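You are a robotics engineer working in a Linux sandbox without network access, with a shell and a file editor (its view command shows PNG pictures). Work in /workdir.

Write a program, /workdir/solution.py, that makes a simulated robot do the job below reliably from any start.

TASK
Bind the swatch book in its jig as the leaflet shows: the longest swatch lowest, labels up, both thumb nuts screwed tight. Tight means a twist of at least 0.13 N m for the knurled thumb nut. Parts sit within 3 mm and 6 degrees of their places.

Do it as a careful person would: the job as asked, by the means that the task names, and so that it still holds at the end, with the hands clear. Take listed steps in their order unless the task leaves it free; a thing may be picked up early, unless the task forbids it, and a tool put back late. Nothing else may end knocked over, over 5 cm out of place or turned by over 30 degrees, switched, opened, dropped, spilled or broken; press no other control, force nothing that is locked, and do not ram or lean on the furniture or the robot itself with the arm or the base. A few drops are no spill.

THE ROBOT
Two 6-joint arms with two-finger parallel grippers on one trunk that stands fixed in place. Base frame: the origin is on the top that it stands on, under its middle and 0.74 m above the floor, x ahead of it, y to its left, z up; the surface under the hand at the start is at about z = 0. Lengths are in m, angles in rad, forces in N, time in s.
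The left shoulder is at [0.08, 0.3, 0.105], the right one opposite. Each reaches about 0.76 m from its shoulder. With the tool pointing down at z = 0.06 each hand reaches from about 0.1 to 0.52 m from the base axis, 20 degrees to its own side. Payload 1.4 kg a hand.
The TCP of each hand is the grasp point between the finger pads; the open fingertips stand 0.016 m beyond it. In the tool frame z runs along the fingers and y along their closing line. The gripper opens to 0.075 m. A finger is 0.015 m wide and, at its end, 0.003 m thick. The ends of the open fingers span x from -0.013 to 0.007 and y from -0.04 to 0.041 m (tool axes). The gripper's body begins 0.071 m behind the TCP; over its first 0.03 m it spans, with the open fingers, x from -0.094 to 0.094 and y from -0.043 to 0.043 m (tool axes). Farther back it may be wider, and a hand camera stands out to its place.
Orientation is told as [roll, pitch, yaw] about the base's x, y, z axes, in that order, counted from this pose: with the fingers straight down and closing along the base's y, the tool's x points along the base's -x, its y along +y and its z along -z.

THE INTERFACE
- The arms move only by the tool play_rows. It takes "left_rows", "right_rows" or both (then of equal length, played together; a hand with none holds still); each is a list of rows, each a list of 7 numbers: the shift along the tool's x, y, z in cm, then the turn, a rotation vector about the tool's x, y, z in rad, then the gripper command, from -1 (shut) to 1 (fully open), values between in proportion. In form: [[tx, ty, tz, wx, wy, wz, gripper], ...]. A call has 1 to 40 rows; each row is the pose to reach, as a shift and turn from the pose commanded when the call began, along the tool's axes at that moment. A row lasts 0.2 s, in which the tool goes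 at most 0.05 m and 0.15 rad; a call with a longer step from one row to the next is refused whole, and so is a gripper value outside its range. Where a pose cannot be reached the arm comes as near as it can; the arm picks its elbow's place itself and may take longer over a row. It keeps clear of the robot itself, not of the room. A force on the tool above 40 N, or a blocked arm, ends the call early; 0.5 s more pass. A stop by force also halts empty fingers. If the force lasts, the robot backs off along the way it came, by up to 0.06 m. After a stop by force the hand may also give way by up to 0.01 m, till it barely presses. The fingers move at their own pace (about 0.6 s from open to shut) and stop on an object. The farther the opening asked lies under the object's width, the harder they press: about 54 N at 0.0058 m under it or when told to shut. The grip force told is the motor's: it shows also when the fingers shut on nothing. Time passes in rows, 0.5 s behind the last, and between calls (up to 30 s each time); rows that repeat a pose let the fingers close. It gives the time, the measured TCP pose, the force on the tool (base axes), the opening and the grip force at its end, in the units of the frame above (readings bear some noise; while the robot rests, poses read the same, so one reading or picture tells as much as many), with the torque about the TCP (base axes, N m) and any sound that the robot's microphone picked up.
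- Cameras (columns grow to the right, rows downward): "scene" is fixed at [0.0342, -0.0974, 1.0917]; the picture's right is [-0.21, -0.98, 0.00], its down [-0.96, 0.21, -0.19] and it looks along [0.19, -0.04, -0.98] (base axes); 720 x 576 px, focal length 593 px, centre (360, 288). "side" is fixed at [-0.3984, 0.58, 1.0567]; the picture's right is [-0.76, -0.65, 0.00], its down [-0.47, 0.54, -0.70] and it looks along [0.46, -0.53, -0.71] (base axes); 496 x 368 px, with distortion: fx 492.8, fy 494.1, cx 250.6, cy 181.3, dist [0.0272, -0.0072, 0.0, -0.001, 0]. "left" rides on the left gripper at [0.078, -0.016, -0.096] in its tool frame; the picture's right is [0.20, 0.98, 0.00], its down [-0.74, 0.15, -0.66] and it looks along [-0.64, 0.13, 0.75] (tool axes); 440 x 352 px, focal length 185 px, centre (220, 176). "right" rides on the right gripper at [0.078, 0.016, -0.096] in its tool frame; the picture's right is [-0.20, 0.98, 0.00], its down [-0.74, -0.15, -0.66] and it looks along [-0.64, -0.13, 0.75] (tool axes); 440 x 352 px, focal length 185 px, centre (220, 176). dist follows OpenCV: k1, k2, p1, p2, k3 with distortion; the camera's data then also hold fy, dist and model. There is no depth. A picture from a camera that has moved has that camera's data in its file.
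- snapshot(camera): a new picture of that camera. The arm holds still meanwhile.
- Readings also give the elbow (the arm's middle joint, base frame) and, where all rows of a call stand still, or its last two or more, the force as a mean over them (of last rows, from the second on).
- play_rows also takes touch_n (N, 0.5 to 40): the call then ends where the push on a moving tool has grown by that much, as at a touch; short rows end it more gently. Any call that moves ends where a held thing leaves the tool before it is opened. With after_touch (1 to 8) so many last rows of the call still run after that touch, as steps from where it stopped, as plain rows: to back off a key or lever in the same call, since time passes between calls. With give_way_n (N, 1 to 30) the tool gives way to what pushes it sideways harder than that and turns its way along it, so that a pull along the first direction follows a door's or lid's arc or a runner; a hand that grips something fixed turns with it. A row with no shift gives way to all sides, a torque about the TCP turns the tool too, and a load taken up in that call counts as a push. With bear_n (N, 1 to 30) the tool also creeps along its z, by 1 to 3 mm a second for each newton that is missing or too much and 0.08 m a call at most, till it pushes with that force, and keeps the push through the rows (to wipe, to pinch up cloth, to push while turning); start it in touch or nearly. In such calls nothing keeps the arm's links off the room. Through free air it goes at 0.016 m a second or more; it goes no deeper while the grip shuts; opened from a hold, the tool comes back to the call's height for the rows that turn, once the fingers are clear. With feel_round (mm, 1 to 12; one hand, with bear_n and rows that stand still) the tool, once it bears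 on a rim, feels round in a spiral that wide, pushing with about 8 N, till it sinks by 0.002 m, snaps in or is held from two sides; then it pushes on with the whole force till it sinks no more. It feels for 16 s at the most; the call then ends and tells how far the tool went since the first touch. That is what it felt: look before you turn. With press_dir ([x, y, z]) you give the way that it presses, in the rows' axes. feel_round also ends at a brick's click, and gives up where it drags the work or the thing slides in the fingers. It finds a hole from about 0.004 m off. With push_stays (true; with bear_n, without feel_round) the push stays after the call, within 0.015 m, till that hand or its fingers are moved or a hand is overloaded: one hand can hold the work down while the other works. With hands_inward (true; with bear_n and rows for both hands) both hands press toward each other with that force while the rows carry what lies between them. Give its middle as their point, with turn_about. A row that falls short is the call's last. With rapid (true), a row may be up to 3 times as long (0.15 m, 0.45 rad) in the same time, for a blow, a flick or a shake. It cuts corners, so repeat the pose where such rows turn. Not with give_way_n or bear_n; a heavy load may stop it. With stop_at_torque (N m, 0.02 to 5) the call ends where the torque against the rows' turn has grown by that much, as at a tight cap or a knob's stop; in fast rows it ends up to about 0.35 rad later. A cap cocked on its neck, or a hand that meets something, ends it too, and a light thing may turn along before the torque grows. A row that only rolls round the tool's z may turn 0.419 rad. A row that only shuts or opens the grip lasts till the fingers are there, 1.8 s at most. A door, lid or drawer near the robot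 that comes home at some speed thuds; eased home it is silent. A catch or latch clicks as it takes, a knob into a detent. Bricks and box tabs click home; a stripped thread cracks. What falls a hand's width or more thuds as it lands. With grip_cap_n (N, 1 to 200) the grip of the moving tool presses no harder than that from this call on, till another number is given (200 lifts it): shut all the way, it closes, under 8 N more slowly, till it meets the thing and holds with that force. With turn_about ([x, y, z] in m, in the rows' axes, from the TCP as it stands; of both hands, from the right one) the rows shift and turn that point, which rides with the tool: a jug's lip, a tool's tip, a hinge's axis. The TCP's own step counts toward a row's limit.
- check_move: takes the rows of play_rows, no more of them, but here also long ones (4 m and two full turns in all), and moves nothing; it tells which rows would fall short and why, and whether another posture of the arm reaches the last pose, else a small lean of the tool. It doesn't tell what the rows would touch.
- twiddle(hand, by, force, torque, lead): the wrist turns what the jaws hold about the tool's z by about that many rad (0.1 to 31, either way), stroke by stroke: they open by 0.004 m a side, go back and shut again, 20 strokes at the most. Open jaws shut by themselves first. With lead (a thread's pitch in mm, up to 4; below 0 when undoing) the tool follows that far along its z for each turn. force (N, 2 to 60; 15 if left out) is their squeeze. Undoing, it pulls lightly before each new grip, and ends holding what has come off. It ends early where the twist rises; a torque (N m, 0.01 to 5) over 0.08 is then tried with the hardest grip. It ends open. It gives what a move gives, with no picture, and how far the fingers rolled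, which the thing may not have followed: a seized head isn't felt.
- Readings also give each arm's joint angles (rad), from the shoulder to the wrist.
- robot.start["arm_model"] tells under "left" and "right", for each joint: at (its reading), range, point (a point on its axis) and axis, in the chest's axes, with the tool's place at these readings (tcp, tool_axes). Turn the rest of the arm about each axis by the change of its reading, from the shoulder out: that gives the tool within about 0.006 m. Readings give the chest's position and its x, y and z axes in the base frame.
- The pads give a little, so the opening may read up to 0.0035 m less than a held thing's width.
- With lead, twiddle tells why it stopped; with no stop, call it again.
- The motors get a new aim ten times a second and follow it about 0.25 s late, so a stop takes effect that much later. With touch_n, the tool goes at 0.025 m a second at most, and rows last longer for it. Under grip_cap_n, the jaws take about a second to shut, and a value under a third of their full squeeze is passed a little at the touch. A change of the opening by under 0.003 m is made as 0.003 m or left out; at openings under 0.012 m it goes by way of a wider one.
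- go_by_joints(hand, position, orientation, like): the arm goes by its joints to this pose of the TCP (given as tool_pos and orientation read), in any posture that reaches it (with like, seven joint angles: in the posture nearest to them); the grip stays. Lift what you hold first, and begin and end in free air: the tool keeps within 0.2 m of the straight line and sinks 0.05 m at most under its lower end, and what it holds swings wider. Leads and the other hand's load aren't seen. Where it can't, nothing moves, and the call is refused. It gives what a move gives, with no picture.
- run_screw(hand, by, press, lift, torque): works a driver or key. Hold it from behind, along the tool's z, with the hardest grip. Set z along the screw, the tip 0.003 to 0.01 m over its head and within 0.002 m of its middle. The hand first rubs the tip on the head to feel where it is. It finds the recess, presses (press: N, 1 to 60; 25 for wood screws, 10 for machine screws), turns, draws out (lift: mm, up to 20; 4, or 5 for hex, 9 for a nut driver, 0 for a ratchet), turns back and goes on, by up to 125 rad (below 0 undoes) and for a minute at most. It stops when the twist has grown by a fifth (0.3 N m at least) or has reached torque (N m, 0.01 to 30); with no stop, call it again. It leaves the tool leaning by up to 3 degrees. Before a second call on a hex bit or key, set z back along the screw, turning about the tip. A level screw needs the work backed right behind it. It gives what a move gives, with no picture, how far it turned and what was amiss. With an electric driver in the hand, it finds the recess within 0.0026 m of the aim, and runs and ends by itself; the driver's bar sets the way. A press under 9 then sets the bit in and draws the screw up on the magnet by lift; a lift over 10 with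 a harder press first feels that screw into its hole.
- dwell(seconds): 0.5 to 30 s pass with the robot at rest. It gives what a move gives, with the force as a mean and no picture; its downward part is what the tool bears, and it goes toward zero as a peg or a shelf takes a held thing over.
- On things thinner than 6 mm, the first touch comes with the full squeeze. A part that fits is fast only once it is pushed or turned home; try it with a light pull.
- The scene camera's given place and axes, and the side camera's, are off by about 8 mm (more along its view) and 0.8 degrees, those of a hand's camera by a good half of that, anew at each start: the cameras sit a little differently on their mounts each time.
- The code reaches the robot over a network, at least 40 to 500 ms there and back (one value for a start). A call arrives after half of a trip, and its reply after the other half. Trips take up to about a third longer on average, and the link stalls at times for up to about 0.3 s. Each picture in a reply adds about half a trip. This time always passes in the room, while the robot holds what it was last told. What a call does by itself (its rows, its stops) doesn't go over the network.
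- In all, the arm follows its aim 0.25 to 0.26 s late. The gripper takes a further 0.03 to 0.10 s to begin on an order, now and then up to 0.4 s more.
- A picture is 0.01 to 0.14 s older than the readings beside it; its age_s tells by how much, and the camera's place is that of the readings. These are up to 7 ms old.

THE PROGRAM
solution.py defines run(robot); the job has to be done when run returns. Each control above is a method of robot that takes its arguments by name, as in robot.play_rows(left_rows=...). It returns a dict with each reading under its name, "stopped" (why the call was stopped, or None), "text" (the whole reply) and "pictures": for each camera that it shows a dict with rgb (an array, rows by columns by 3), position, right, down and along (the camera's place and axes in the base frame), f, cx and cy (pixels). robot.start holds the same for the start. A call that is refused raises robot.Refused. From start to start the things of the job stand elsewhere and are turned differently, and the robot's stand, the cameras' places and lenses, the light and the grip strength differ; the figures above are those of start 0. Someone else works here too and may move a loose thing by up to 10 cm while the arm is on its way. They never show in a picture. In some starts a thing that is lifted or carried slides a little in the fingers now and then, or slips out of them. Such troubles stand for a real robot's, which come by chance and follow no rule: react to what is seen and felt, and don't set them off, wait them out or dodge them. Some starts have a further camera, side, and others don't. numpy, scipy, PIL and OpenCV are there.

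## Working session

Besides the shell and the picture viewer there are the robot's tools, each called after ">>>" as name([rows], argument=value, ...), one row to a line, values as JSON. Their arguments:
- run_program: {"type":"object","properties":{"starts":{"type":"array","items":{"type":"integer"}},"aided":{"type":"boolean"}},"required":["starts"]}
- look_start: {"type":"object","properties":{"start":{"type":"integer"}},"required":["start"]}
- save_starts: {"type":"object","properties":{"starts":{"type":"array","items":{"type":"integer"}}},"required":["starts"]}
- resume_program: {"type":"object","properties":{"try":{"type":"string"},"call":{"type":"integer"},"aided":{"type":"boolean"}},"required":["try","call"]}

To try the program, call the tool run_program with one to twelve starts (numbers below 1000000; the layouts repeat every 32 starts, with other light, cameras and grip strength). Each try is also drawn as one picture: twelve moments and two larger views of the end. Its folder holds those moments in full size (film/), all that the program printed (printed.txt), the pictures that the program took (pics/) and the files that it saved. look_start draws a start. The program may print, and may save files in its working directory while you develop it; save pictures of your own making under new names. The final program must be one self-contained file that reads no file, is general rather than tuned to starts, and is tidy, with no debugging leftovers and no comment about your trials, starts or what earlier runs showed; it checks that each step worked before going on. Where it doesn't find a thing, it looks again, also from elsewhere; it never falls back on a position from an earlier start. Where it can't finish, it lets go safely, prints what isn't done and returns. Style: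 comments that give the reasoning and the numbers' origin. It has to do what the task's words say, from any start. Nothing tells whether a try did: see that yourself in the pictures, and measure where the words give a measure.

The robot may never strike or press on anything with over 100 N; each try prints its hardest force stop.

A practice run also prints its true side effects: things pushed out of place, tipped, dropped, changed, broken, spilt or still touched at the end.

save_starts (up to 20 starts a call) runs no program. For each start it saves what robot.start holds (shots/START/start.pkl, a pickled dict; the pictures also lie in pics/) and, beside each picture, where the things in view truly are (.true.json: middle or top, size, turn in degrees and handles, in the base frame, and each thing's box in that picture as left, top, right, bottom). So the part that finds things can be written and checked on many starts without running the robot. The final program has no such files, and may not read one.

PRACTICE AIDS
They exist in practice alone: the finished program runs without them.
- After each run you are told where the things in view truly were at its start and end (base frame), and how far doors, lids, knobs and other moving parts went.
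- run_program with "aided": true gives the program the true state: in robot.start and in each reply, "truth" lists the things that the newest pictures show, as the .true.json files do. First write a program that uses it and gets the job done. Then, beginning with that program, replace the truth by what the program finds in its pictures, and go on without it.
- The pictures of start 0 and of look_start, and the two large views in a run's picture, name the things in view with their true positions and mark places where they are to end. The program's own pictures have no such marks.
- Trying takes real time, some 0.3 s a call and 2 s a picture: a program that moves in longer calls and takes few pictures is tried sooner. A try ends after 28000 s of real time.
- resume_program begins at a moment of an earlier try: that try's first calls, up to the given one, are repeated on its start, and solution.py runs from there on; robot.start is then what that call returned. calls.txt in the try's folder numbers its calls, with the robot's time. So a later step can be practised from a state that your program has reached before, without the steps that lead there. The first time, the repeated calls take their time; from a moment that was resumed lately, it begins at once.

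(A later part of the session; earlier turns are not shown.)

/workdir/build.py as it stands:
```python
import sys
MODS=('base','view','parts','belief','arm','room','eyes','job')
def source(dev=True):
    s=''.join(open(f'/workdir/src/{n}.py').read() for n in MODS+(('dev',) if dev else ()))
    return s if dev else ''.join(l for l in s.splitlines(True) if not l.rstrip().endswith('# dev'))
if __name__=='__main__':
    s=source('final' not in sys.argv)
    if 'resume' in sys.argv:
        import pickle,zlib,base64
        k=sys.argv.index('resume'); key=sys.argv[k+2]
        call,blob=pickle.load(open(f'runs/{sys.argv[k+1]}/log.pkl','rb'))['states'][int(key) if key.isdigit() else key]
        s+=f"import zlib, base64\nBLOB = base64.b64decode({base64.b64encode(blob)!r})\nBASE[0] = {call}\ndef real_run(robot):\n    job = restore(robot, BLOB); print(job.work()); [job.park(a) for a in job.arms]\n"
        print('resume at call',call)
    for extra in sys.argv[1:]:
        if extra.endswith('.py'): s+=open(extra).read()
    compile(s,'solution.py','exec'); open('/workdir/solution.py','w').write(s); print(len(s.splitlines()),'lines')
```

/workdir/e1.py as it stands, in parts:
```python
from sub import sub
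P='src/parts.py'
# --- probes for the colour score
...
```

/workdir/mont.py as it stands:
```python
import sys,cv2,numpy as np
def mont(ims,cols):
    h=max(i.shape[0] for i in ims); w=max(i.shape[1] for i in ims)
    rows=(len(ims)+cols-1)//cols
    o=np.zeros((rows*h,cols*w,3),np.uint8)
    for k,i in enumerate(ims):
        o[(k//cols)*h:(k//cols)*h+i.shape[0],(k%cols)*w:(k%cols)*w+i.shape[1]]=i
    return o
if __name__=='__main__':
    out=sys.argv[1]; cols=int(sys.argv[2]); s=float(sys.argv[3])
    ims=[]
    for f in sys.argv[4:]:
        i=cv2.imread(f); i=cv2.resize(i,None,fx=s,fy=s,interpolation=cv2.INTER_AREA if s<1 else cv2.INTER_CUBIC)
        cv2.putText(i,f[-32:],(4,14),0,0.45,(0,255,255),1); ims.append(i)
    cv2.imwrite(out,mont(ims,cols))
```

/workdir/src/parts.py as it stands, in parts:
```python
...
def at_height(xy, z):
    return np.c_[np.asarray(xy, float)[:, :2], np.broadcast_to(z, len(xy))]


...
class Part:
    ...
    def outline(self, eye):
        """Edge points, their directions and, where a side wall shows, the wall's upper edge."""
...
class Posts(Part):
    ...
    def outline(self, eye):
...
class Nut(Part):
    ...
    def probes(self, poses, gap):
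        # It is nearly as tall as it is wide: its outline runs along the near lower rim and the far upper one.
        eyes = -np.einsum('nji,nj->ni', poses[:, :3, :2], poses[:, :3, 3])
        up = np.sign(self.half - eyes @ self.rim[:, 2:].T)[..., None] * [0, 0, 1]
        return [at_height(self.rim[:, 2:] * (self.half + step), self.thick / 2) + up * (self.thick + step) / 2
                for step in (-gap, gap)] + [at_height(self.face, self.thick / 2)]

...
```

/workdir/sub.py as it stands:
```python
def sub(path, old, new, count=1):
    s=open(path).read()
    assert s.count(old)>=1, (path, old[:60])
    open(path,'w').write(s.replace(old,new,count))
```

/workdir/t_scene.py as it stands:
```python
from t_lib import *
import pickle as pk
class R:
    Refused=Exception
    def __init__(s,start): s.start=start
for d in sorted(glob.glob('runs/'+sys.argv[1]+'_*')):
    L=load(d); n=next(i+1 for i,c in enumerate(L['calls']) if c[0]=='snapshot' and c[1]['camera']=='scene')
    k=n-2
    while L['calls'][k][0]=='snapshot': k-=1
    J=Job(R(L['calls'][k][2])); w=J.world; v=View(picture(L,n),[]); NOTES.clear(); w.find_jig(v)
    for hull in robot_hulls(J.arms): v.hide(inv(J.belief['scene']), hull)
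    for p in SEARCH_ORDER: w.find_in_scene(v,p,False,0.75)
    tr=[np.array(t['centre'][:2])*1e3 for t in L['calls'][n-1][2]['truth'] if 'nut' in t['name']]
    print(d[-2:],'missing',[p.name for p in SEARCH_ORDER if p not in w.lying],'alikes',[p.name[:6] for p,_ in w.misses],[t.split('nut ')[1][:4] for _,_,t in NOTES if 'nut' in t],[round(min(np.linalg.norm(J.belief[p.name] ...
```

```bash
cd /workdir; cat t_lib.py; cat t_nut.py; cat replay.py; python - <<'E'
from sub import sub
sub('src/parts.py','''        return [at_height(self.rim[:, 2:] * (self.half + step), self.thick / 2) + up * (self.thick + step) / 2
                for step in (-gap, gap)] + [at_height(self.face, self.thick / 2)]''','''        # Its knurled wall is dark, so the inner points keep well away from the outline.
        return [at_height(self.rim[:, 2:] * (self.half + step), self.thick / 2) + up * (self.thick / 2 + step)
                for step in (-min(1.8 * gap, 5.5), gap / 2 + 1.5)] + [at_height(self.face, self.thick / 2)]''')
E
time python t_scene.py 019
```

```text
import pickle,sys,glob,re,os,numpy as np,cv2,build
exec(build.source())
np.set_printoptions(precision=2,suppress=True,linewidth=200)
def load(d):
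    L=pickle.load(open(d+'/log.pkl','rb'))
    fs=sorted((f for f in glob.glob(d+'/pics/*.png') if not os.path.basename(f).startswith('000')),key=lambda f:int(os.path.basename(f).split('_')[0]))
    L['pic']=dict(zip([i+1 for i,c in enumerate(L['calls']) if c[0]=='snapshot'][::-1],fs[::-1])); return L
def picture(L,n):
    c=L['calls'][n-1]; p=dict(c[2]['pictures'][c[1]['camera']]); p['rgb']=cv2.imread(L['pic'][n])[...,::-1]; return p
def run_of(s): return sorted(glob.glob(f'/workdir/runs/*start{s}' if '_' not in str(s) else f'/workdir/runs/{s}'))[-1]
def nums(t): return np.array([float(x) for x in re.findall(r'-?\d+\.?\d*',t)])
from replay import *
import copy
N=module('solution.py')
for s in sys.argv[1:]:
    S=module('sol_019.py'); L=load(run_of(s)); job=replay(S,L,11,len(L['calls'])); old=S.find_near; rows=[]
    def find_near(view,part,T,C,slack,least=0.45):
        fit=old(view,part,T,C,slack,least)
        if part in S.NUTS:
            kind=sys._getframe(1).f_code.co_name
            if kind!='see_in_place':
                N.NOTES.clear(); new=N.find_near(view,N.NUTS[0],T,C,slack,least)
                rows.append((kind[4:],job.robot.n,fit is not None,new is not None,getattr(fit,'score',0),getattr(new,'score',0),N.NOTES[-1][2][22:70] if N.NOTES else ''))
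        return fit
    S.find_near=find_near
    try: job.work()
    except Stop: pass
    except AssertionError as e: print('diverged',e)
    for kind in ('lying','held'):
        r=[x for x in rows if x[0]==kind]
        print(s,kind,len(r),'old ok',sum(x[2] for x in r),'new ok',sum(x[3] for x in r),'new scores',np.round(sorted(x[5] for x in r),2)[:12])
        for x in r:
            if not x[3]: print('    ',x[1],x[6])
"""Replays a logged try through a saved build: replay(run, source, key) runs till the first Trouble after call `after`."""
import sys,pickle,glob,os,cv2,numpy as np,types
from t_lib import load,picture,run_of
class Stop(Exception): pass
def module(path):
    m=types.ModuleType('sol'); exec(open(path).read(),m.__dict__); return m
class Fake:
    class Refused(Exception): pass
    def __init__(s,L,n,until): s.L,s.n,s.until,s.start=L,n,until,L['start']
    def __getattr__(s,name):
        def call(**kw):
            if s.n>=s.until: raise Stop()
            c=s.L['calls'][s.n]; s.n+=1
            assert c[0]==name,(s.n,c[0],name)
            if 'refused' in c[2]: raise s.Refused(c[2]['refused'])
            if name=='snapshot': return dict(c[2],pictures={kw['camera']:picture(s.L,s.n)})
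            return c[2]
        return call
def replay(S,L,key,until):
    robot=Fake(L,L['states'][key][0],until); job=S.restore(robot,L['states'][key][1]); return job
64 missing [] alikes ['black ', 'white ', 'first '] ['0.82', '0.82'] [5, 6]
65 missing [] alikes ['black ', 'white ', 'bindin', 'first '] ['0.84', '0.84'] [14, 14]
66 missing [] alikes ['white ', 'white ', 'white ', 'first '] ['0.81', '0.80'] [10, 9]
67 missing [] alikes ['white ', 'white ', 'white ', 'white ', 'white ', 'first '] ['0.83', '0.82'] [15, 14]
68 missing [] alikes ['black ', 'black ', 'black ', 'black ', 'white ', 'white ', 'bindin', 'bindin', 'bindin', 'first '] ['0.78', '0.78'] [4, 6]
69 missing [] alikes ['black ', 'white ', 'white ', 'white ', 'white ', 'bindin', 'bindin', 'bindin', 'bindin', 'first '] ['0.83', '0.80'] [14, 17]
74 missing [] alikes ['black ', 'black ', 'black ', 'black ', 'white ', 'white ', 'bindin', 'bindin', 'first '] ['0.82', '0.81'] [12, 13]
75 missing [] alikes ['white ', 'white ', 'white ', 'bindin', 'bindin', 'first '] ['0.82', '0.82'] [12, 11]
78 missing [] alikes ['white ', 'white ', 'white ', 'white ', 'white ', 'white ', 'first '] ['0.82', '0.81'] [12, 9]
80 missing ['second thumb nut'] alikes ['white ', 'white ', 'white ', 'bindin'] ['0.81', '0.52'] [20]
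87 missing ['header card', 'binding strip'] alikes ['black ', 'black ', 'black ', 'black ', 'white ', 'white ', 'white ', 'white ', 'first '] ['0.83', '0.82'] [2, 3]
90 missing [] alikes ['white ', 'first '] ['0.78', '0.77'] [22, 23]
real	2m52.707s
user	3m55.850s
sys	0m7.695s
```

```bash
cd /workdir; time python t_nut.py 78 80; python build.py; time python t_nut.py 78 80
```

```text
78 lying 7 old ok 4 new ok 6 new scores [0.   0.67 0.68 0.69 0.7  0.82 0.82]
     654  score 0.64 0.26 agree 0.60 0.43 off [-2.2 -0.46
78 held 0 old ok 0 new ok 0 new scores []
80 lying 29 old ok 28 new ok 28 new scores [0.   0.72 0.74 0.75 0.75 0.75 0.75 0.75 0.76 0.77 0.77 0.77]
     824  score 0.07 0.07 agree 0.02 0.03 off [-16.9 -0.8
80 held 23 old ok 13 new ok 23 new scores [0.6  0.6  0.66 0.66 0.67 0.67 0.69 0.69 0.7  0.7  0.7  0.71]
1978 lines
78 lying 7 old ok 4 new ok 6 new scores [0.   0.79 0.8  0.8  0.8  0.83 0.83]
     654  score 0.73 0.32 agree 0.60 0.47 off [-2.2 -0.46
78 held 0 old ok 0 new ok 0 new scores []
80 lying 29 old ok 28 new ok 28 new scores [0.   0.79 0.81 0.81 0.81 0.82 0.82 0.82 0.82 0.83 0.83 0.84]
     824  score 0.20 0.07 agree 0.02 0.00 off [0.49 0.33 
80 held 23 old ok 13 new ok 23 new scores [0.67 0.67 0.71 0.71 0.71 0.72 0.72 0.72 0.73 0.74 0.75 0.77]
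real	0m53.630s
user	1m5.131s
sys	0m1.079s

real	0m51.152s
user	1m2.778s
sys	0m0.971s
```

>>> run_program(starts=[70,71,72,73,76,77,79,81,82,83,84,85], aided=true)

```text
start 70: the program ran to its end; ended at 1670 s after 867 calls; force stops 0; side effects: none; picture: runs/020_start70/film.png
truly, at the start (base frame, m): back board middle [0.403, 0.367, 0.025], turned -3.0 degrees; black swatch card middle [0.171, -0.102, 0.014], turned -92.0 degrees; blue swatch card middle [0.215, 0.413, 0.014], turned -111.0 degrees; green swatch card middle [0.275, 0.572, 0.014], turned -111.0 degrees; red swatch card middle [0.177, 0.068, 0.014], turned -92.0 degrees; orange swatch card middle [0.245, 0.492, 0.014], turned -111.0 degrees; yellow swatch card middle [0.168, -0.187, 0.014], turned -92.0 degrees; pink swatch card middle [0.184, 0.333, 0.014], turned -111.0 degrees; white swatch card middle [0.328, -0.169, 0.002], turned -110.0 degrees; header card middle [0.411, 0.102, 0.014], turned -92.0 degrees; binding strip middle [0.408, 0.022, 0.014], turned -92.0 degrees; knurled thumb nut middle [0.457, -0.21, 0.007], turned -9.0 degrees; knurled thumb nut middle [0.372, -0.068, 0.007], turned 120.0 degrees; folded blue t-shirt middle [0.605, -0.26, 0.031], turned 3.0 degrees; folded blue t-shirt middle [0.603, -0.253, 0.01], turned 3.0 degrees; binding leaflet middle [0.586, 0.118, 0.133], turned -83.0 degrees
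truly, at the end (base frame, m): back board middle [0.3, 0.2, 0.035], turned -90.0 degrees; black swatch card middle [0.291, 0.199, 0.016], turned -90.0 degrees; blue swatch card middle [0.296, 0.199, 0.02], turned -90.0 degrees; green swatch card middle [0.302, 0.2, 0.024], turned -90.0 degrees; red swatch card middle [0.308, 0.2, 0.028], turned -90.0 degrees; orange swatch card middle [0.315, 0.2, 0.032], turned -90.0 degrees; yellow swatch card middle [0.321, 0.2, 0.035], turned -90.0 degrees; pink swatch card middle [0.327, 0.2, 0.039], turned -90.0 degrees; white swatch card middle [0.333, 0.2, 0.043], turned -90.0 degrees; header card middle [0.341, 0.2, 0.047], turned -90.0 degrees; binding strip middle [0.341, 0.2, 0.05], turned -90.0 degrees; knurled thumb nut middle [0.336, 0.335, 0.01], turned -104.0 degrees; knurled thumb nut middle [0.372, -0.068, 0.007], turned 120.0 degrees; ribbed rest middle [0.229, 0.45, 0.006], turned -111.0 degrees
Not finished, because the fingers missed the first thumb nut. Still to be bound or tightened: first thumb nut, second thumb nut.
calls 867 troubles 12 []

start 71: the program ran to its end; ended at 1441 s after 692 calls; force stops 0; side effects: none; picture: runs/020_start71/film.png
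truly, at the start (base frame, m): back board middle [0.397, 0.451, 0.025], turned 7.0 degrees; black swatch card middle [0.166, -0.082, 0.014], turned -90.0 degrees; blue swatch card middle [0.245, 0.394, 0.014], turned -88.0 degrees; green swatch card middle [0.241, 0.564, 0.014], turned -88.0 degrees; red swatch card middle [0.167, 0.088, 0.014], turned -90.0 degrees; orange swatch card middle [0.243, 0.479, 0.014], turned -88.0 degrees; yellow swatch card middle [0.166, -0.167, 0.014], turned -90.0 degrees; pink swatch card middle [0.248, 0.309, 0.014], turned -88.0 degrees; white swatch card middle [0.35, -0.226, 0.002], turned -176.0 degrees; header card middle [0.366, 0.056, 0.014], turned -121.0 degrees; binding strip middle [0.325, -0.013, 0.014], turned -121.0 degrees; knurled thumb nut middle [0.444, 0.037, 0.007], turned 107.0 degrees; knurled thumb nut middle [0.456, 0.157, 0.007], turned -98.0 degrees; binding leaflet middle [0.599, 0.209, 0.133], turned -90.0 degrees; folded blue t-shirt middle [0.605, -0.26, 0.031], turned 3.0 degrees; ribbed rest middle [0.244, 0.434, 0.006], turned -88.0 degrees
truly, at the end (base frame, m): back board middle [0.301, 0.2, 0.035], turned -90.0 degrees; black swatch card middle [0.291, 0.201, 0.016], turned -91.0 degrees; blue swatch card middle [0.298, 0.201, 0.02], turned -91.0 degrees; green swatch card middle [0.305, 0.201, 0.024], turned -91.0 degrees; red swatch card middle [0.31, 0.2, 0.028], turned -91.0 degrees; orange swatch card middle [0.316, 0.201, 0.032], turned -91.0 degrees; yellow swatch card middle [0.323, 0.201, 0.036], turned -91.0 degrees; pink swatch card middle [0.327, 0.2, 0.04], turned -91.0 degrees; white swatch card middle [0.333, 0.2, 0.044], turned -91.0 degrees; header card middle [0.343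, 0.2, 0.047], turned -91.0 degrees; binding strip middle [0.342, 0.2, 0.051], turned -91.0 degrees; knurled thumb nut middle [0.32, 0.2, 0.059], turned 28.0 degrees; knurled thumb nut middle [0.365, 0.199, 0.059], turned 159.0 degrees
The book is bound, and both thumb nuts are tight.
calls 692 troubles 1 []

start 72: the program ran to its end; ended at 947 s after 511 calls; force stops 0; side effects: none; picture: runs/020_start72/film.png
truly, at the start (base frame, m): back board middle [0.388, 0.17, 0.025], turned 164.0 degrees; black swatch card middle [0.247, -0.523, 0.014], turned -88.0 degrees; blue swatch card middle [0.168, 0.02, 0.014], turned -102.0 degrees; green swatch card middle [0.203, 0.187, 0.014], turned -102.0 degrees; red swatch card middle [0.241, -0.353, 0.014], turned -88.0 degrees; orange swatch card middle [0.186, 0.104, 0.014], turned -102.0 degrees; yellow swatch card middle [0.25, -0.608, 0.014], turned -88.0 degrees; pink swatch card middle [0.151, -0.063, 0.014], turned -102.0 degrees; white swatch card middle [0.274, -0.439, 0.014], turned 93.0 degrees; header card middle [0.418, -0.326, 0.014], turned -101.0 degrees; binding strip middle [0.403, -0.405, 0.014], turned -101.0 degrees; knurled thumb nut middle [0.433, -0.582, 0.007], turned 137.0 degrees; knurled thumb nut middle [0.578, -0.473, 0.007], turned -84.0 degrees; ribbed rest middle [0.412, -0.36, 0.006], turned -101.0 degrees; binding leaflet middle [0.593, -0.223, 0.133], turned -89.0 degrees; folded grey t-shirt middle [0.613, 0.26, 0.031], turned -3.0 degrees
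truly, at the end (base frame, m): back board middle [0.3, -0.2, 0.035], turned -90.0 degrees; black swatch card middle [0.291, -0.2, 0.016], turned -90.0 degrees; blue swatch card middle [0.297, -0.201, 0.02], turned -90.0 degrees; green swatch card middle [0.304, -0.201, 0.024], turned -90.0 degrees; red swatch card middle [0.309, -0.2, 0.028], turned -90.0 degrees; orange swatch card middle [0.316, -0.2, 0.032], turned -90.0 degrees; yellow swatch card middle [0.322, -0.2, 0.035], turned -90.0 degrees; pink swatch card middle [0.327, -0.201, 0.039], turned -90.0 degrees; white swatch card middle [0.333, -0.2, 0.043], turned -90.0 degrees; header card middle [0.342, -0.2, 0.047], turned -90.0 degrees; binding strip middle [0.342, -0.2, 0.05], turned -90.0 degrees; knurled thumb nut middle [0.433, -0.582, 0.007], turned 137.0 degrees; knurled thumb nut middle [0.578, -0.473, 0.007], turned -84.0 degrees
Not finished, because the first thumb nut is out of reach. Still to be bound or tightened: first thumb nut, second thumb nut.
calls 511 troubles 13 []

start 73: the program ran to its end; ended at 1963 s after 911 calls; force stops 0; side effects: none; picture: runs/020_start73/film.png
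truly, at the start (base frame, m): back board middle [0.411, 0.1, 0.025], turned -168.0 degrees; black swatch card middle [0.255, -0.378, 0.014], turned -90.0 degrees; blue swatch card middle [0.234, 0.105, 0.014], turned -101.0 degrees; green swatch card middle [0.266, 0.272, 0.014], turned -101.0 degrees; red swatch card middle [0.254, -0.208, 0.014], turned -90.0 degrees; orange swatch card middle [0.25, 0.188, 0.014], turned -101.0 degrees; yellow swatch card middle [0.256, -0.463, 0.014], turned -90.0 degrees; pink swatch card middle [0.218, 0.021, 0.014], turned -101.0 degrees; white swatch card middle [0.401, -0.413, 0.002], turned 14.0 degrees; header card middle [0.405, -0.221, 0.014], turned -110.0 degrees; binding strip middle [0.377, -0.296, 0.014], turned -110.0 degrees; knurled thumb nut middle [0.075, -0.496, 0.007], turned -137.0 degrees; knurled thumb nut middle [0.39, -0.59, 0.007], turned -147.0 degrees; ribbed rest middle [0.392, -0.254, 0.006], turned -110.0 degrees; ribbed rest middle [0.255, -0.333, 0.006], turned -90.0 degrees; folded grey t-shirt middle [0.613, 0.36, 0.031], turned -3.0 degrees
truly, at the end (base frame, m): back board middle [0.3, -0.1, 0.035], turned -90.0 degrees; black swatch card middle [0.291, -0.1, 0.016], turned -90.0 degrees; blue swatch card middle [0.297, -0.1, 0.02], turned -90.0 degrees; green swatch card middle [0.303, -0.1, 0.024], turned -90.0 degrees; red swatch card middle [0.309, -0.1, 0.028], turned -90.0 degrees; orange swatch card middle [0.315, -0.101, 0.032], turned -90.0 degrees; yellow swatch card middle [0.321, -0.101, 0.036], turned -90.0 degrees; pink swatch card middle [0.327, -0.1, 0.04], turned -90.0 degrees; white swatch card middle [0.333, -0.1, 0.044], turned -91.0 degrees; header card middle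 [0.341, -0.1, 0.047], turned -92.0 degrees; binding strip middle [0.341, -0.1, 0.051], turned -92.0 degrees; knurled thumb nut middle [0.364, -0.1, 0.059], turned 44.0 degrees; knurled thumb nut middle [0.319, -0.1, 0.059], turned 5.0 degrees
The book is bound, and both thumb nuts are tight.
calls 911 troubles 1 []

start 76: the program ran to its end; ended at 1500 s after 1000 calls; force stops 0; side effects: none; picture: runs/020_start76/film.png
truly, at the start (base frame, m): back board middle [0.372, 0.198, 0.025], turned -154.0 degrees; black swatch card middle [0.255, -0.273, 0.014], turned -85.0 degrees; blue swatch card middle [0.198, 0.212, 0.014], turned -86.0 degrees; green swatch card middle [0.186, 0.382, 0.014], turned -86.0 degrees; red swatch card middle [0.24, -0.103, 0.014], turned -85.0 degrees; orange swatch card middle [0.192, 0.297, 0.014], turned -86.0 degrees; yellow swatch card middle [0.262, -0.358, 0.014], turned -85.0 degrees; pink swatch card middle [0.204, 0.127, 0.014], turned -86.0 degrees; white swatch card middle [0.435, -0.344, 0.002], turned 2.0 degrees; header card middle [0.404, -0.14, 0.014], turned -84.0 degrees; binding strip middle [0.413, -0.22, 0.014], turned -84.0 degrees; knurled thumb nut middle [0.128, -0.255, 0.007], turned 152.0 degrees; knurled thumb nut middle [0.402, -0.419, 0.007], turned 72.0 degrees; ribbed rest middle [0.408, -0.175, 0.006], turned -84.0 degrees; ribbed rest middle [0.251, -0.228, 0.006], turned -85.0 degrees; ribbed rest middle [0.195, 0.252, 0.006], turned -86.0 degrees
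truly, at the end (base frame, m): back board middle [0.302, 0.001, 0.035], turned -90.0 degrees; black swatch card middle [0.292, 0.001, 0.016], turned -90.0 degrees; blue swatch card middle [0.299, 0.001, 0.02], turned -90.0 degrees; green swatch card middle [0.305, 0.001, 0.024], turned -90.0 degrees; red swatch card middle [0.311, 0.001, 0.028], turned -90.0 degrees; orange swatch card middle [0.316, 0.001, 0.032], turned -90.0 degrees; yellow swatch card middle [0.322, 0.001, 0.036], turned -90.0 degrees; pink swatch card middle [0.329, 0.002, 0.04], turned -90.0 degrees; white swatch card middle [0.335, 0.002, 0.044], turned -90.0 degrees; header card middle [0.354, -0.054, 0.011], turned -91.0 degrees; binding strip middle [0.413, -0.22, 0.014], turned -84.0 degrees; knurled thumb nut middle [0.128, -0.255, 0.007], turned 152.0 degrees; knurled thumb nut middle [0.402, -0.419, 0.007], turned 72.0 degrees
Not finished, because the fingers meet something beside the header card. Still to be bound or tightened: header card, binding strip, first thumb nut, second thumb nut.
calls 1000 troubles 13 []

start 77: the program ran to its end; ended at 1799 s after 792 calls; force stops 0; side effects: none; picture: runs/020_start77/film.png
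truly, at the start (base frame, m): back board middle [0.372, 0.098, 0.025], turned -7.0 degrees; black swatch card middle [0.211, -0.376, 0.014], turned -88.0 degrees; blue swatch card middle [0.217, 0.125, 0.014], turned -89.0 degrees; green swatch card middle [0.213, 0.295, 0.014], turned -89.0 degrees; red swatch card middle [0.205, -0.206, 0.014], turned -88.0 degrees; orange swatch card middle [0.215, 0.21, 0.014], turned -89.0 degrees; yellow swatch card middle [0.214, -0.461, 0.014], turned -88.0 degrees; pink swatch card middle [0.219, 0.04, 0.014], turned -89.0 degrees; white swatch card middle [0.377, -0.418, 0.002], turned 36.0 degrees; header card middle [0.362, -0.215, 0.014], turned -90.0 degrees; binding strip middle [0.362, -0.295, 0.014], turned -90.0 degrees; knurled thumb nut middle [0.099, -0.524, 0.007], turned 99.0 degrees; knurled thumb nut middle [0.293, -0.283, 0.007], turned 166.0 degrees; ribbed rest middle [0.362, -0.25, 0.006], turned -90.0 degrees; folded grey t-shirt middle [0.563, 0.36, 0.031], turned -3.0 degrees; folded grey t-shirt middle [0.553, 0.362, 0.01], turned -2.0 degrees
truly, at the end (base frame, m): back board middle [0.251, -0.1, 0.035], turned -90.0 degrees; black swatch card middle [0.241, -0.101, 0.016], turned -90.0 degrees; blue swatch card middle [0.247, -0.101, 0.02], turned -90.0 degrees; green swatch card middle [0.254, -0.101, 0.024], turned -90.0 degrees; red swatch card middle [0.26, -0.1, 0.028], turned -90.0 degrees; orange swatch card middle [0.265, -0.1, 0.032], turned -91.0 degrees; yellow swatch card middle [0.272, -0.1, 0.036], turned -91.0 degrees; pink swatch card middle [0.278, -0.101, 0.04], turned -90.0 degrees; white swatch card middle [0.284, -0.1, 0.044], turned -91.0 degrees; header card middle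 [0.292, -0.101, 0.047], turned -91.0 degrees; binding strip middle [0.293, -0.101, 0.051], turned -92.0 degrees; knurled thumb nut middle [0.27, -0.1, 0.059], turned -93.0 degrees; knurled thumb nut middle [0.315, -0.101, 0.059], turned 126.0 degrees
The book is bound, and both thumb nuts are tight.
calls 792 troubles 2 []

start 79: the program ran to its end; ended at 1778 s after 866 calls; force stops 0; side effects: none; picture: runs/020_start79/film.png
truly, at the start (base frame, m): back board middle [0.404, 0.42, 0.025], turned 171.0 degrees; black swatch card middle [0.263, -0.098, 0.014], turned -84.0 degrees; blue swatch card middle [0.263, 0.405, 0.014], turned -90.0 degrees; green swatch card middle [0.263, 0.575, 0.014], turned -90.0 degrees; red swatch card middle [0.246, 0.071, 0.014], turned -84.0 degrees; orange swatch card middle [0.263, 0.49, 0.014], turned -90.0 degrees; yellow swatch card middle [0.272, -0.183, 0.014], turned -84.0 degrees; pink swatch card middle [0.263, 0.32, 0.014], turned -90.0 degrees; white swatch card middle [0.127, 0.143, 0.002], turned -177.0 degrees; header card middle [0.403, 0.068, 0.014], turned -94.0 degrees; binding strip middle [0.396, -0.012, 0.014], turned -94.0 degrees; knurled thumb nut middle [0.038, -0.108, 0.007], turned -130.0 degrees; knurled thumb nut middle [0.439, -0.276, 0.007], turned 119.0 degrees; binding leaflet middle [0.588, 0.274, 0.133], turned -85.0 degrees; folded blue t-shirt middle [0.605, -0.26, 0.031], turned 3.0 degrees; ribbed rest middle [0.263, 0.445, 0.006], turned -90.0 degrees
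truly, at the end (base frame, m): back board middle [0.3, 0.2, 0.035], turned -90.0 degrees; black swatch card middle [0.291, 0.199, 0.016], turned -90.0 degrees; blue swatch card middle [0.298, 0.2, 0.02], turned -90.0 degrees; green swatch card middle [0.304, 0.199, 0.024], turned -90.0 degrees; red swatch card middle [0.309, 0.2, 0.028], turned -90.0 degrees; orange swatch card middle [0.315, 0.2, 0.032], turned -90.0 degrees; yellow swatch card middle [0.321, 0.2, 0.036], turned -90.0 degrees; pink swatch card middle [0.327, 0.2, 0.04], turned -90.0 degrees; white swatch card middle [0.333, 0.199, 0.044], turned -91.0 degrees; header card middle [0.341, 0.2, 0.047], turned -91.0 degrees; binding strip middle [0.341, 0.2, 0.051], turned -92.0 degrees; knurled thumb nut middle [0.364, 0.2, 0.059], turned -174.0 degrees; knurled thumb nut middle [0.319, 0.2, 0.059], turned 108.0 degrees
The book is bound, and both thumb nuts are tight.
calls 866 troubles 0 []

start 81: the program ran to its end; ended at 1848 s after 827 calls; force stops 0; side effects: none; picture: runs/020_start81/film.png
truly, at the start (base frame, m): back board middle [0.424, 0.477, 0.025], turned 5.0 degrees; black swatch card middle [0.19, -0.082, 0.014], turned -95.0 degrees; blue swatch card middle [0.221, 0.436, 0.014], turned -89.0 degrees; green swatch card middle [0.217, 0.605, 0.014], turned -89.0 degrees; red swatch card middle [0.205, 0.088, 0.014], turned -95.0 degrees; orange swatch card middle [0.219, 0.521, 0.014], turned -89.0 degrees; yellow swatch card middle [0.183, -0.166, 0.014], turned -95.0 degrees; pink swatch card middle [0.223, 0.351, 0.014], turned -89.0 degrees; white swatch card middle [0.354, -0.185, 0.002], turned 14.0 degrees; header card middle [0.327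, -0.002, 0.014], turned -90.0 degrees; binding strip middle [0.328, -0.082, 0.014], turned -90.0 degrees; knurled thumb nut middle [0.521, -0.032, 0.007], turned -163.0 degrees; knurled thumb nut middle [0.461, -0.193, 0.007], turned 176.0 degrees; binding leaflet middle [0.596, 0.249, 0.133], turned -92.0 degrees; folded blue t-shirt middle [0.605, -0.26, 0.031], turned 3.0 degrees; folded blue t-shirt middle [0.603, -0.253, 0.01], turned 3.0 degrees
truly, at the end (base frame, m): back board middle [0.301, 0.2, 0.035], turned -90.0 degrees; black swatch card middle [0.291, 0.2, 0.016], turned -90.0 degrees; blue swatch card middle [0.298, 0.201, 0.02], turned -91.0 degrees; green swatch card middle [0.303, 0.2, 0.024], turned -90.0 degrees; red swatch card middle [0.31, 0.2, 0.028], turned -90.0 degrees; orange swatch card middle [0.316, 0.2, 0.032], turned -90.0 degrees; yellow swatch card middle [0.322, 0.2, 0.036], turned -90.0 degrees; pink swatch card middle [0.327, 0.2, 0.04], turned -92.0 degrees; white swatch card middle [0.334, 0.199, 0.044], turned -91.0 degrees; header card middle [0.342, 0.2, 0.047], turned -91.0 degrees; binding strip middle [0.342, 0.199, 0.051], turned -91.0 degrees; knurled thumb nut middle [0.32, 0.2, 0.059], turned 65.0 degrees; knurled thumb nut middle [0.365, 0.2, 0.059], turned 130.0 degrees
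The book is bound, and both thumb nuts are tight.
calls 827 troubles 1 []

start 82: the program ran to its end; ended at 1952 s after 877 calls; force stops 0; side effects: none; picture: runs/020_start82/film.png
truly, at the start (base frame, m): back board middle [0.397, 0.096, 0.025], turned -18.0 degrees; black swatch card middle [0.236, -0.515, 0.014], turned -96.0 degrees; blue swatch card middle [0.166, -0.014, 0.014], turned -79.0 degrees; green swatch card middle [0.133, 0.153, 0.014], turned -79.0 degrees; red swatch card middle [0.253, -0.346, 0.014], turned -96.0 degrees; orange swatch card middle [0.149, 0.069, 0.014], turned -79.0 degrees; yellow swatch card middle [0.227, -0.6, 0.014], turned -96.0 degrees; pink swatch card middle [0.183, -0.097, 0.014], turned -79.0 degrees; white swatch card middle [0.297, -0.169, 0.012], turned -46.0 degrees; header card middle [0.396, -0.348, 0.014], turned -78.0 degrees; binding strip middle [0.413, -0.426, 0.014], turned -78.0 degrees; knurled thumb nut middle [0.255, -0.264, 0.007], turned -13.0 degrees; knurled thumb nut middle [0.427, -0.538, 0.007], turned -22.0 degrees; ribbed rest middle [0.404, -0.382, 0.006], turned -78.0 degrees; binding leaflet middle [0.605, -0.208, 0.133], turned -92.0 degrees; folded grey t-shirt middle [0.613, 0.26, 0.031], turned -3.0 degrees
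truly, at the end (base frame, m): back board middle [0.301, -0.2, 0.035], turned -90.0 degrees; black swatch card middle [0.293, -0.2, 0.016], turned -90.0 degrees; blue swatch card middle [0.299, -0.2, 0.02], turned -91.0 degrees; green swatch card middle [0.305, -0.2, 0.024], turned -91.0 degrees; red swatch card middle [0.311, -0.199, 0.028], turned -91.0 degrees; orange swatch card middle [0.317, -0.2, 0.032], turned -91.0 degrees; yellow swatch card middle [0.323, -0.2, 0.036], turned -91.0 degrees; pink swatch card middle [0.328, -0.2, 0.04], turned -91.0 degrees; white swatch card middle [0.335, -0.2, 0.044], turned -91.0 degrees; header card middle [0.343, -0.2, 0.047], turned -92.0 degrees; binding strip middle [0.343, -0.2, 0.051], turned -92.0 degrees; knurled thumb nut middle [0.365, -0.201, 0.059], turned -84.0 degrees; knurled thumb nut middle [0.32, -0.2, 0.059], turned 7.0 degrees
The book is bound, and both thumb nuts are tight.
calls 877 troubles 4 []

start 83: the program ran to its end; ended at 1547 s after 720 calls; force stops 0; side effects: none; picture: runs/020_start83/film.png
truly, at the start (base frame, m): back board middle [0.432, 0.4, 0.025], turned -9.0 degrees; black swatch card middle [0.153, -0.065, 0.014], turned -98.0 degrees; blue swatch card middle [0.25, 0.431, 0.014], turned -98.0 degrees; green swatch card middle [0.272, 0.599, 0.014], turned -98.0 degrees; red swatch card middle [0.176, 0.104, 0.014], turned -98.0 degrees; orange swatch card middle [0.261, 0.515, 0.014], turned -98.0 degrees; yellow swatch card middle [0.142, -0.149, 0.014], turned -98.0 degrees; pink swatch card middle [0.238, 0.346, 0.014], turned -98.0 degrees; white swatch card middle [0.317, 0.203, 0.012], turned -53.0 degrees; header card middle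 [0.382, 0.023, 0.014], turned -124.0 degrees; binding strip middle [0.338, -0.044, 0.014], turned -124.0 degrees; knurled thumb nut middle [0.285, -0.236, 0.007], turned 34.0 degrees; knurled thumb nut middle [0.299, -0.154, 0.007], turned -22.0 degrees; binding leaflet middle [0.601, 0.181, 0.133], turned -93.0 degrees; folded blue t-shirt middle [0.605, -0.26, 0.031], turned 3.0 degrees; folded blue t-shirt middle [0.603, -0.253, 0.01], turned 3.0 degrees
truly, at the end (base frame, m): back board middle [0.301, 0.2, 0.035], turned -90.0 degrees; black swatch card middle [0.292, 0.201, 0.016], turned -91.0 degrees; blue swatch card middle [0.299, 0.2, 0.02], turned -90.0 degrees; green swatch card middle [0.304, 0.2, 0.024], turned -91.0 degrees; red swatch card middle [0.309, 0.199, 0.028], turned -90.0 degrees; orange swatch card middle [0.315, 0.199, 0.032], turned -91.0 degrees; yellow swatch card middle [0.321, 0.2, 0.036], turned -91.0 degrees; pink swatch card middle [0.327, 0.2, 0.04], turned -91.0 degrees; white swatch card middle [0.334, 0.2, 0.044], turned -91.0 degrees; header card middle [0.342, 0.199, 0.047], turned -91.0 degrees; binding strip middle [0.342, 0.2, 0.051], turned -91.0 degrees; knurled thumb nut middle [0.365, 0.2, 0.059], turned 3.0 degrees; knurled thumb nut middle [0.32, 0.2, 0.059], turned -8.0 degrees
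The book is bound, and both thumb nuts are tight.
calls 720 troubles 0 []

start 84: the program ran to its end; ended at 2602 s after 1346 calls; force stops 0; side effects: none; picture: runs/020_start84/film.png
truly, at the start (base frame, m): back board middle [0.384, 0.283, 0.025], turned 179.0 degrees; black swatch card middle [0.233, -0.376, 0.014], turned -89.0 degrees; blue swatch card middle [0.254, 0.169, 0.014], turned -80.0 degrees; green swatch card middle [0.224, 0.337, 0.014], turned -80.0 degrees; red swatch card middle [0.229, -0.206, 0.014], turned -89.0 degrees; orange swatch card middle [0.239, 0.253, 0.014], turned -80.0 degrees; yellow swatch card middle [0.235, -0.461, 0.014], turned -89.0 degrees; pink swatch card middle [0.269, 0.086, 0.014], turned -80.0 degrees; white swatch card middle [0.304, -0.081, 0.012], turned -75.0 degrees; header card middle [0.359, -0.192, 0.014], turned -96.0 degrees; binding strip middle [0.351, -0.272, 0.014], turned -96.0 degrees; knurled thumb nut middle [0.355, -0.449, 0.007], turned 130.0 degrees; knurled thumb nut middle [0.382, -0.113, 0.007], turned 63.0 degrees; ribbed rest middle [0.355, -0.227, 0.006], turned -96.0 degrees; ribbed rest middle [0.232, -0.331, 0.006], turned -89.0 degrees; ribbed rest middle [0.247, 0.209, 0.006], turned -80.0 degrees
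truly, at the end (base frame, m): back board middle [0.301, -0.05, 0.035], turned -90.0 degrees; black swatch card middle [0.291, -0.051, 0.016], turned -91.0 degrees; blue swatch card middle [0.298, -0.051, 0.02], turned -91.0 degrees; green swatch card middle [0.304, -0.051, 0.024], turned -91.0 degrees; red swatch card middle [0.31, -0.05, 0.028], turned -91.0 degrees; orange swatch card middle [0.315, -0.05, 0.032], turned -91.0 degrees; yellow swatch card middle [0.323, -0.05, 0.036], turned -91.0 degrees; pink swatch card middle [0.328, -0.05, 0.04], turned -91.0 degrees; white swatch card middle [0.333, -0.051, 0.044], turned -91.0 degrees; header card middle [0.342, -0.05, 0.047], turned -91.0 degrees; binding strip middle [0.342, -0.05, 0.051], turned -91.0 degrees; knurled thumb nut middle [0.32, -0.05, 0.059], turned -120.0 degrees; knurled thumb nut middle [0.365, -0.051, 0.059], turned -18.0 degrees
The book is bound, and both thumb nuts are tight.
calls 1346 troubles 2 []

start 85: the program ran to its end; ended at 1318 s after 688 calls; force stops 0; side effects: none; picture: runs/020_start85/film.png
truly, at the start (base frame, m): back board middle [0.398, -0.014, 0.025], turned -3.0 degrees; black swatch card middle [0.19, -0.508, 0.014], turned -97.0 degrees; blue swatch card middle [0.16, -0.002, 0.014], turned -110.0 degrees; green swatch card middle [0.22, 0.158, 0.014], turned -110.0 degrees; red swatch card middle [0.209, -0.339, 0.014], turned -97.0 degrees; orange swatch card middle [0.19, 0.078, 0.014], turned -110.0 degrees; yellow swatch card middle [0.18, -0.593, 0.014], turned -97.0 degrees; pink swatch card middle [0.131, -0.081, 0.014], turned -110.0 degrees; white swatch card middle [0.368, -0.543, 0.002], turned -12.0 degrees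; header card middle [0.41, -0.334, 0.014], turned -104.0 degrees; binding strip middle [0.391, -0.412, 0.014], turned -104.0 degrees; knurled thumb nut middle [0.282, -0.679, 0.007], turned 136.0 degrees; knurled thumb nut middle [0.461, -0.562, 0.007], turned 89.0 degrees; ribbed rest middle [0.402, -0.368, 0.006], turned -104.0 degrees; binding leaflet middle [0.578, -0.273, 0.133], turned -89.0 degrees; folded grey t-shirt middle [0.613, 0.26, 0.031], turned -3.0 degrees
truly, at the end (base frame, m): back board middle [0.301, -0.2, 0.035], turned -90.0 degrees; black swatch card middle [0.291, -0.2, 0.016], turned -91.0 degrees; blue swatch card middle [0.298, -0.2, 0.02], turned -91.0 degrees; green swatch card middle [0.303, -0.2, 0.024], turned -91.0 degrees; red swatch card middle [0.309, -0.199, 0.028], turned -90.0 degrees; orange swatch card middle [0.315, -0.199, 0.032], turned -90.0 degrees; yellow swatch card middle [0.321, -0.201, 0.036], turned -90.0 degrees; pink swatch card middle [0.327, -0.2, 0.04], turned -91.0 degrees; white swatch card middle [0.334, -0.2, 0.044], turned -91.0 degrees; header card middle [0.341, -0.201, 0.047], turned -91.0 degrees; binding strip middle [0.342, -0.2, 0.051], turned -91.0 degrees; knurled thumb nut middle [0.365, -0.201, 0.059], turned 156.0 degrees; knurled thumb nut middle [0.32, -0.2, 0.059], turned 61.0 degrees
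The book is bound, and both thumb nuts are tight.
calls 688 troubles 0 []
```

```bash
cd /workdir; cp -r src src_020; cp solution.py sol_020.py; grep -E "^0 [0-9]+ (TROUBLE|MISS|CRASH|SHORT)" runs/020_*/notes.txt | sed 's/runs\/020_start//; s/\/notes.txt:0//' | cut -c1-170
```

```text
70 471 SHORT right 0.61 t: 774.4
70 472 TROUBLE the right arm was stopped: stopped in row 7 (right hand): the held thing left the tool; the commanded pose is now the measured one
70 531 TROUBLE the fingers missed the first thumb nut
70 563 TROUBLE the fingers missed the first thumb nut
70 584 TROUBLE the first thumb nut is not where it was
70 631 TROUBLE the first thumb nut is not where it was
70 666 TROUBLE the fingers missed the first thumb nut
70 685 TROUBLE the fingers missed the first thumb nut
70 712 TROUBLE the left arm cannot take up the pose
70 739 TROUBLE the fingers missed the first thumb nut
70 765 TROUBLE the fingers meet something beside the first thumb nut
70 834 TROUBLE the fingers missed the first thumb nut
70 862 TROUBLE the fingers missed the first thumb nut
71 49 MISS back board 0.00 0.00
71 89 SHORT left 0.03 t: 172.5
71 90 TROUBLE the left arm was stopped: stopped in row 5 (left hand): the held thing left the tool; the commanded pose is now the measured one
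72 81 TROUBLE the back board is not to be seen in its place
72 446 TROUBLE the first thumb nut is out of reach
72 473 TROUBLE the first thumb nut is not where it was
72 477 TROUBLE the first thumb nut is out of reach
72 478 TROUBLE the first thumb nut is out of reach
72 479 TROUBLE the first thumb nut is out of reach
72 480 TROUBLE the first thumb nut is out of reach
72 503 TROUBLE the first thumb nut is not where it was
72 507 TROUBLE the first thumb nut is out of reach
72 508 TROUBLE the first thumb nut is out of reach
72 509 TROUBLE the first thumb nut is out of reach
72 510 TROUBLE the first thumb nut is out of reach
72 511 TROUBLE the first thumb nut is out of reach
73 130 MISS blue swatch 0.00 0.00
73 139 MISS blue swatch 1.50 0.00
73 200 MISS green swatch 0.00 0.00
73 212 MISS green swatch 1.50 0.00
73 302 MISS orange swatch 0.00 0.00
73 316 MISS orange swatch 1.50 0.00
73 327 MISS orange swatch 0.75 -1.30
73 343 MISS orange swatch 0.75 1.30
73 351 MISS orange swatch -1.50 0.00
73 362 MISS orange swatch -0.75 -1.30
73 369 MISS orange swatch -0.75 1.30
73 384 MISS orange swatch 2.2 -1.30
73 399 MISS orange swatch 3.0 0.00
73 603 TROUBLE the first thumb nut is not where it was
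76 169 MISS green swatch 0.00 0.00
76 183 MISS green swatch 1.50 0.00
76 192 MISS green swatch 0.75 -1.30
76 205 MISS green swatch 0.75 1.30
76 213 MISS green swatch -1.50 0.00
76 227 MISS green swatch -0.75 -1.30
76 236 MISS green swatch -0.75 1.30
76 249 MISS green swatch 2.2 -1.30
76 258 MISS green swatch 3.0 0.00
76 268 MISS green swatch 2.2 1.30
76 278 MISS green swatch -2.2 -1.30
76 293 MISS green swatch -2.2 1.30
76 303 MISS green swatch 0.00 -2.6
76 311 MISS green swatch 1.50 -2.6
76 312 TROUBLE the green swatch does not go in
76 571 SHORT right 0.02 t: 838.3
76 572 TROUBLE the right arm was stopped: stopped in row 11 (right hand): the held thing left the tool; the commanded pose is now the measured one
76 615 TROUBLE the left arm cannot take up the pose
76 653 TROUBLE the fingers meet something beside the header card
76 672 TROUBLE the fingers meet something beside the header card
76 709 TROUBLE the fingers meet something beside the header card
76 736 TROUBLE the fingers meet something beside the header card
76 758 TROUBLE the header card is not where it was
76 798 TROUBLE the left arm cannot take up the pose
76 849 TROUBLE the right arm does not come to rest where it should
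76 901 TROUBLE the fingers meet something beside the header card
76 938 TROUBLE the left arm refused a move: row 2 steps farther than a row can; nothing moved
76 995 TROUBLE the fingers meet something beside the header card
77 34 SHORT left 0.04 t: 93.7
77 35 TROUBLE the left arm was stopped: stopped in row 6 (left hand): the held thing left the tool; the commanded pose is now the measured one
77 349 MISS yellow swatch 0.00 0.00
77 645 TROUBLE the second thumb nut is not where it was
79 648 SHORT right 0.11 t: 1240.3
81 599 TROUBLE the second thumb nut is not where it was
82 389 MISS binding strip 0.00 0.00
82 397 MISS binding strip 1.50 0.00
82 405 MISS binding strip 0.75 -1.30
82 414 MISS binding strip 0.75 1.30
82 649 TROUBLE the fingers missed the second thumb nut
82 669 TROUBLE the second thumb nut is not where it was
82 695 TROUBLE the second thumb nut is not where it was
82 720 TROUBLE the second thumb nut is not where it was
84 82 MISS back board 0.00 0.00
84 97 MISS back board 1.50 0.00
84 117 MISS back board 0.75 -1.30
84 222 MISS blue swatch 0.00 0.00
84 234 MISS blue swatch 1.50 0.00
84 274 MISS green swatch 0.00 0.00
84 284 MISS green swatch 1.50 0.00
84 296 MISS green swatch 0.75 -1.30
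84 310 MISS green swatch 0.75 1.30
84 322 MISS green swatch -1.50 0.00
84 339 MISS green swatch -0.75 -1.30
84 347 MISS green swatch -0.75 1.30
84 447 MISS orange swatch 0.00 0.00
84 653 TROUBLE the first thumb nut is not where it was
84 707 MISS first thumb nut 0.00 0.00 [-1.25 3.1 -0.76]
84 751 MISS first thumb nut 1.50 0.00 [-0.46 3.5 -1.01]
84 768 MISS first thumb nut 0.75 -1.30 [-0.37 2.3 -0.14]
84 813 MISS first thumb nut 0.75 1.30 [-0.85 3.4 -0.77]
84 835 MISS first thumb nut -1.50 0.00 [0.08 3.3 -0.60]
84 857 MISS first thumb nut -0.75 -1.30 [-0.39 2.9 -0.11]
84 902 MISS first thumb nut -0.75 1.30 [-1.62 0.04 2.4]
84 925 MISS first thumb nut 2.2 -1.30 [-1.59 4.5 -0.53]
84 947 MISS first thumb nut 3.0 0.00 [-0.06 2.8 -0.70]
84 976 MISS first thumb nut 2.2 1.30 [-1.84 2.5 2.8]
84 977 SHORT right 0.59 t: 1661.4
84 978 TROUBLE the right arm was stopped: stopped in row 34 (right hand): the held thing left the tool; the commanded pose is now the measured one
85 365 MISS binding strip 0.00 0.00
85 378 MISS binding strip 1.50 0.00
85 389 MISS binding strip 0.75 -1.30
85 397 MISS binding strip 0.75 1.30
```

```bash
cd /workdir; for s in 71 73 77 79 81 82 83 84 85; do echo == $s; grep TURN runs/020_start$s/notes.txt | awk '{printf "%s:%s%s ", $8, ($10=="True"?"F":""), $12} END {print ""}'; done; grep -l -i "crack" runs/020_*/calls.txt; cat nn.py; cat vm.py
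```

```text
== 71
8.2:0.00 12.4:0.00 16.5:0.00 20.6:-0.01 24.7:0.01 28.9:-0.01 33.0:F0.07 37.1:F0.40 41.2:F0.43 8.2:0.01 12.4:-0.01 16.5:0.01 20.6:0.02 24.7:0.00 28.9:0.01 33.0:F0.03 37.1:F0.36 41.2:F0.26 
== 73
8.2:0.01 12.4:-0.01 16.5:0.01 20.6:-0.01 24.7:-0.01 28.9:0.01 33.0:F0.03 37.1:F0.36 41.2:F0.38 8.2:0.01 12.4:0.00 16.5:-0.01 20.6:0.00 24.7:0.01 28.9:0.00 33.0:F0.01 37.1:F0.34 41.2:F0.36 
== 77
8.4:-0.01 12.7:0.01 16.9:-0.01 21.1:0.00 25.3:-0.01 29.6:0.02 33.8:F0.07 38.0:F0.39 42.2:F0.37 8.2:0.00 12.4:0.00 16.5:0.00 20.6:-0.01 24.7:-0.01 28.9:-0.02 33.0:F0.01 37.1:F0.37 41.2:F0.43 
== 79
8.2:0.00 12.4:-0.02 16.5:-0.01 20.6:0.00 24.7:0.02 28.9:0.01 33.0:F0.03 37.1:F0.13 41.2:F0.11 45.4:F0.13 49.5:F0.14 53.6:F0.23 57.7:F0.26 8.2:-0.01 12.4:0.00 16.5:0.00 20.6:0.00 24.7:-0.00 28.9:0.01 33.0:F0.03 37.1:F0.12 41.2:F0.20 45.4:F0.24 
== 81
8.4:0.00 12.7:-0.02 16.9:-0.01 21.1:0.00 25.3:-0.01 29.6:-0.01 33.8:F0.09 38.0:F0.27 42.2:F0.36 8.2:0.00 12.4:0.03 16.5:0.00 20.6:0.01 24.7:0.01 28.9:-0.01 33.0:F0.04 37.1:F0.39 41.2:F0.37 
== 82
8.4:0.00 12.7:0.01 16.9:0.00 21.1:0.01 25.3:0.00 29.6:-0.02 33.8:F0.15 38.0:F0.16 42.2:F0.15 46.4:F0.16 50.7:F0.14 54.9:F0.18 59.1:F0.20 8.2:0.00 12.4:0.01 16.5:0.00 20.6:-0.00 24.7:0.00 28.9:-0.00 33.0:F0.03 37.1:F0.37 41.2:F0.36 
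== 83
8.4:-0.01 12.7:-0.01 16.9:-0.00 21.1:0.00 25.3:-0.01 29.6:-0.02 33.8:F0.01 38.0:F0.14 42.2:F0.32 46.4:F0.39 8.2:-0.02 12.4:0.00 16.5:-0.01 20.6:0.00 24.7:0.00 28.9:-0.01 33.0:F0.00 37.1:F0.14 41.2:F0.18 45.4:F0.20 
== 84
4.0:-0.02 8.1:0.00 12.1:-0.00 16.1:0.00 20.1:-0.02 24.2:0.00 28.2:0.00 32.2:F0.15 36.2:F0.21 40.3:F0.24 8.1:0.00 12.1:0.00 16.1:-0.01 20.1:-0.00 24.2:-0.00 28.2:-0.01 32.2:F0.00 36.2:F0.11 40.3:F0.09 44.3:F0.10 48.3:F0.05 52.3:F0.11 56.4:F0.14 60.4:F0.17 64.4:F0.18 68.4:F0.24 
== 85
8.2:0.01 12.4:0.00 16.5:-0.01 20.6:0.00 24.7:0.00 28.9:0.01 33.0:F0.06 37.1:F0.39 41.2:F0.39 8.2:-0.01 12.4:-0.01 16.5:0.01 20.6:0.00 24.7:-0.02 28.9:-0.01 33.0:F0.02 37.1:F0.31 41.2:F0.26 
"""nt.py start from to [maxlevel] [name-substring for truth] [grep]"""
import pickle,sys,glob,re,numpy as np
s=sys.argv[1]; d=sorted(glob.glob(f'runs/*start{s}' if '_' not in s else f'runs/{s}'))[-1]
L=pickle.load(open(d+'/log.pkl','rb')); a,b=int(sys.argv[2]),int(sys.argv[3]); lv=int(sys.argv[4]) if len(sys.argv)>4 else 1
name=sys.argv[5] if len(sys.argv)>5 else ''; pat=sys.argv[6] if len(sys.argv)>6 else ''
out=[(n,1,t) for l,n,t in L['notes'] if a<=n<=b and l<=lv and re.search(pat,t)]
if name:
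    for i,c in enumerate(L['calls']):
        if a<=i+1<=b and c[0]=='snapshot':
            for t in c[2].get('truth',[]):
                if name in t['name']: out.append((i+1,0,f"   TRUE {t['name'][:6]} {(np.array(t['centre'])*1e3).round(1).tolist()} yaw {t['yaw']} tilt {t.get('tilt')}"))
for n,_,t in sorted(out,key=lambda e:e[:2]): print(n,t[:170])
"""vm.py run:call,call run:call ... [z2] [c(..)] [n4] [raw]"""
import sys,subprocess,cv2
from mont import mont
opts=[a for a in sys.argv[1:] if ':' not in a]; ims=[]
cols=int(next((a[1:] for a in opts if a[0]=='n'),4))
for a in sys.argv[1:]:
    if ':' in a:
        r,cs=a.split(':')
        import glob
        r=sorted(glob.glob(f'runs/*start{r}'))[-1][5:] if '_' not in r else r
        for c in cs.split(','):
            sys.argv_backup=sys.argv; g={'__name__':'x'}; old=sys.argv; sys.argv=['vw.py',r,c]+opts
            exec(open('vw.py').read(),g); sys.argv=old; im=g['ims'][0]; cv2.putText(im,r.split('start')[1],(3,30),0,.5,(0,255,255),2); ims.append(im)
cv2.imwrite('v/a.png',mont(ims,min(cols,len(ims))))
```

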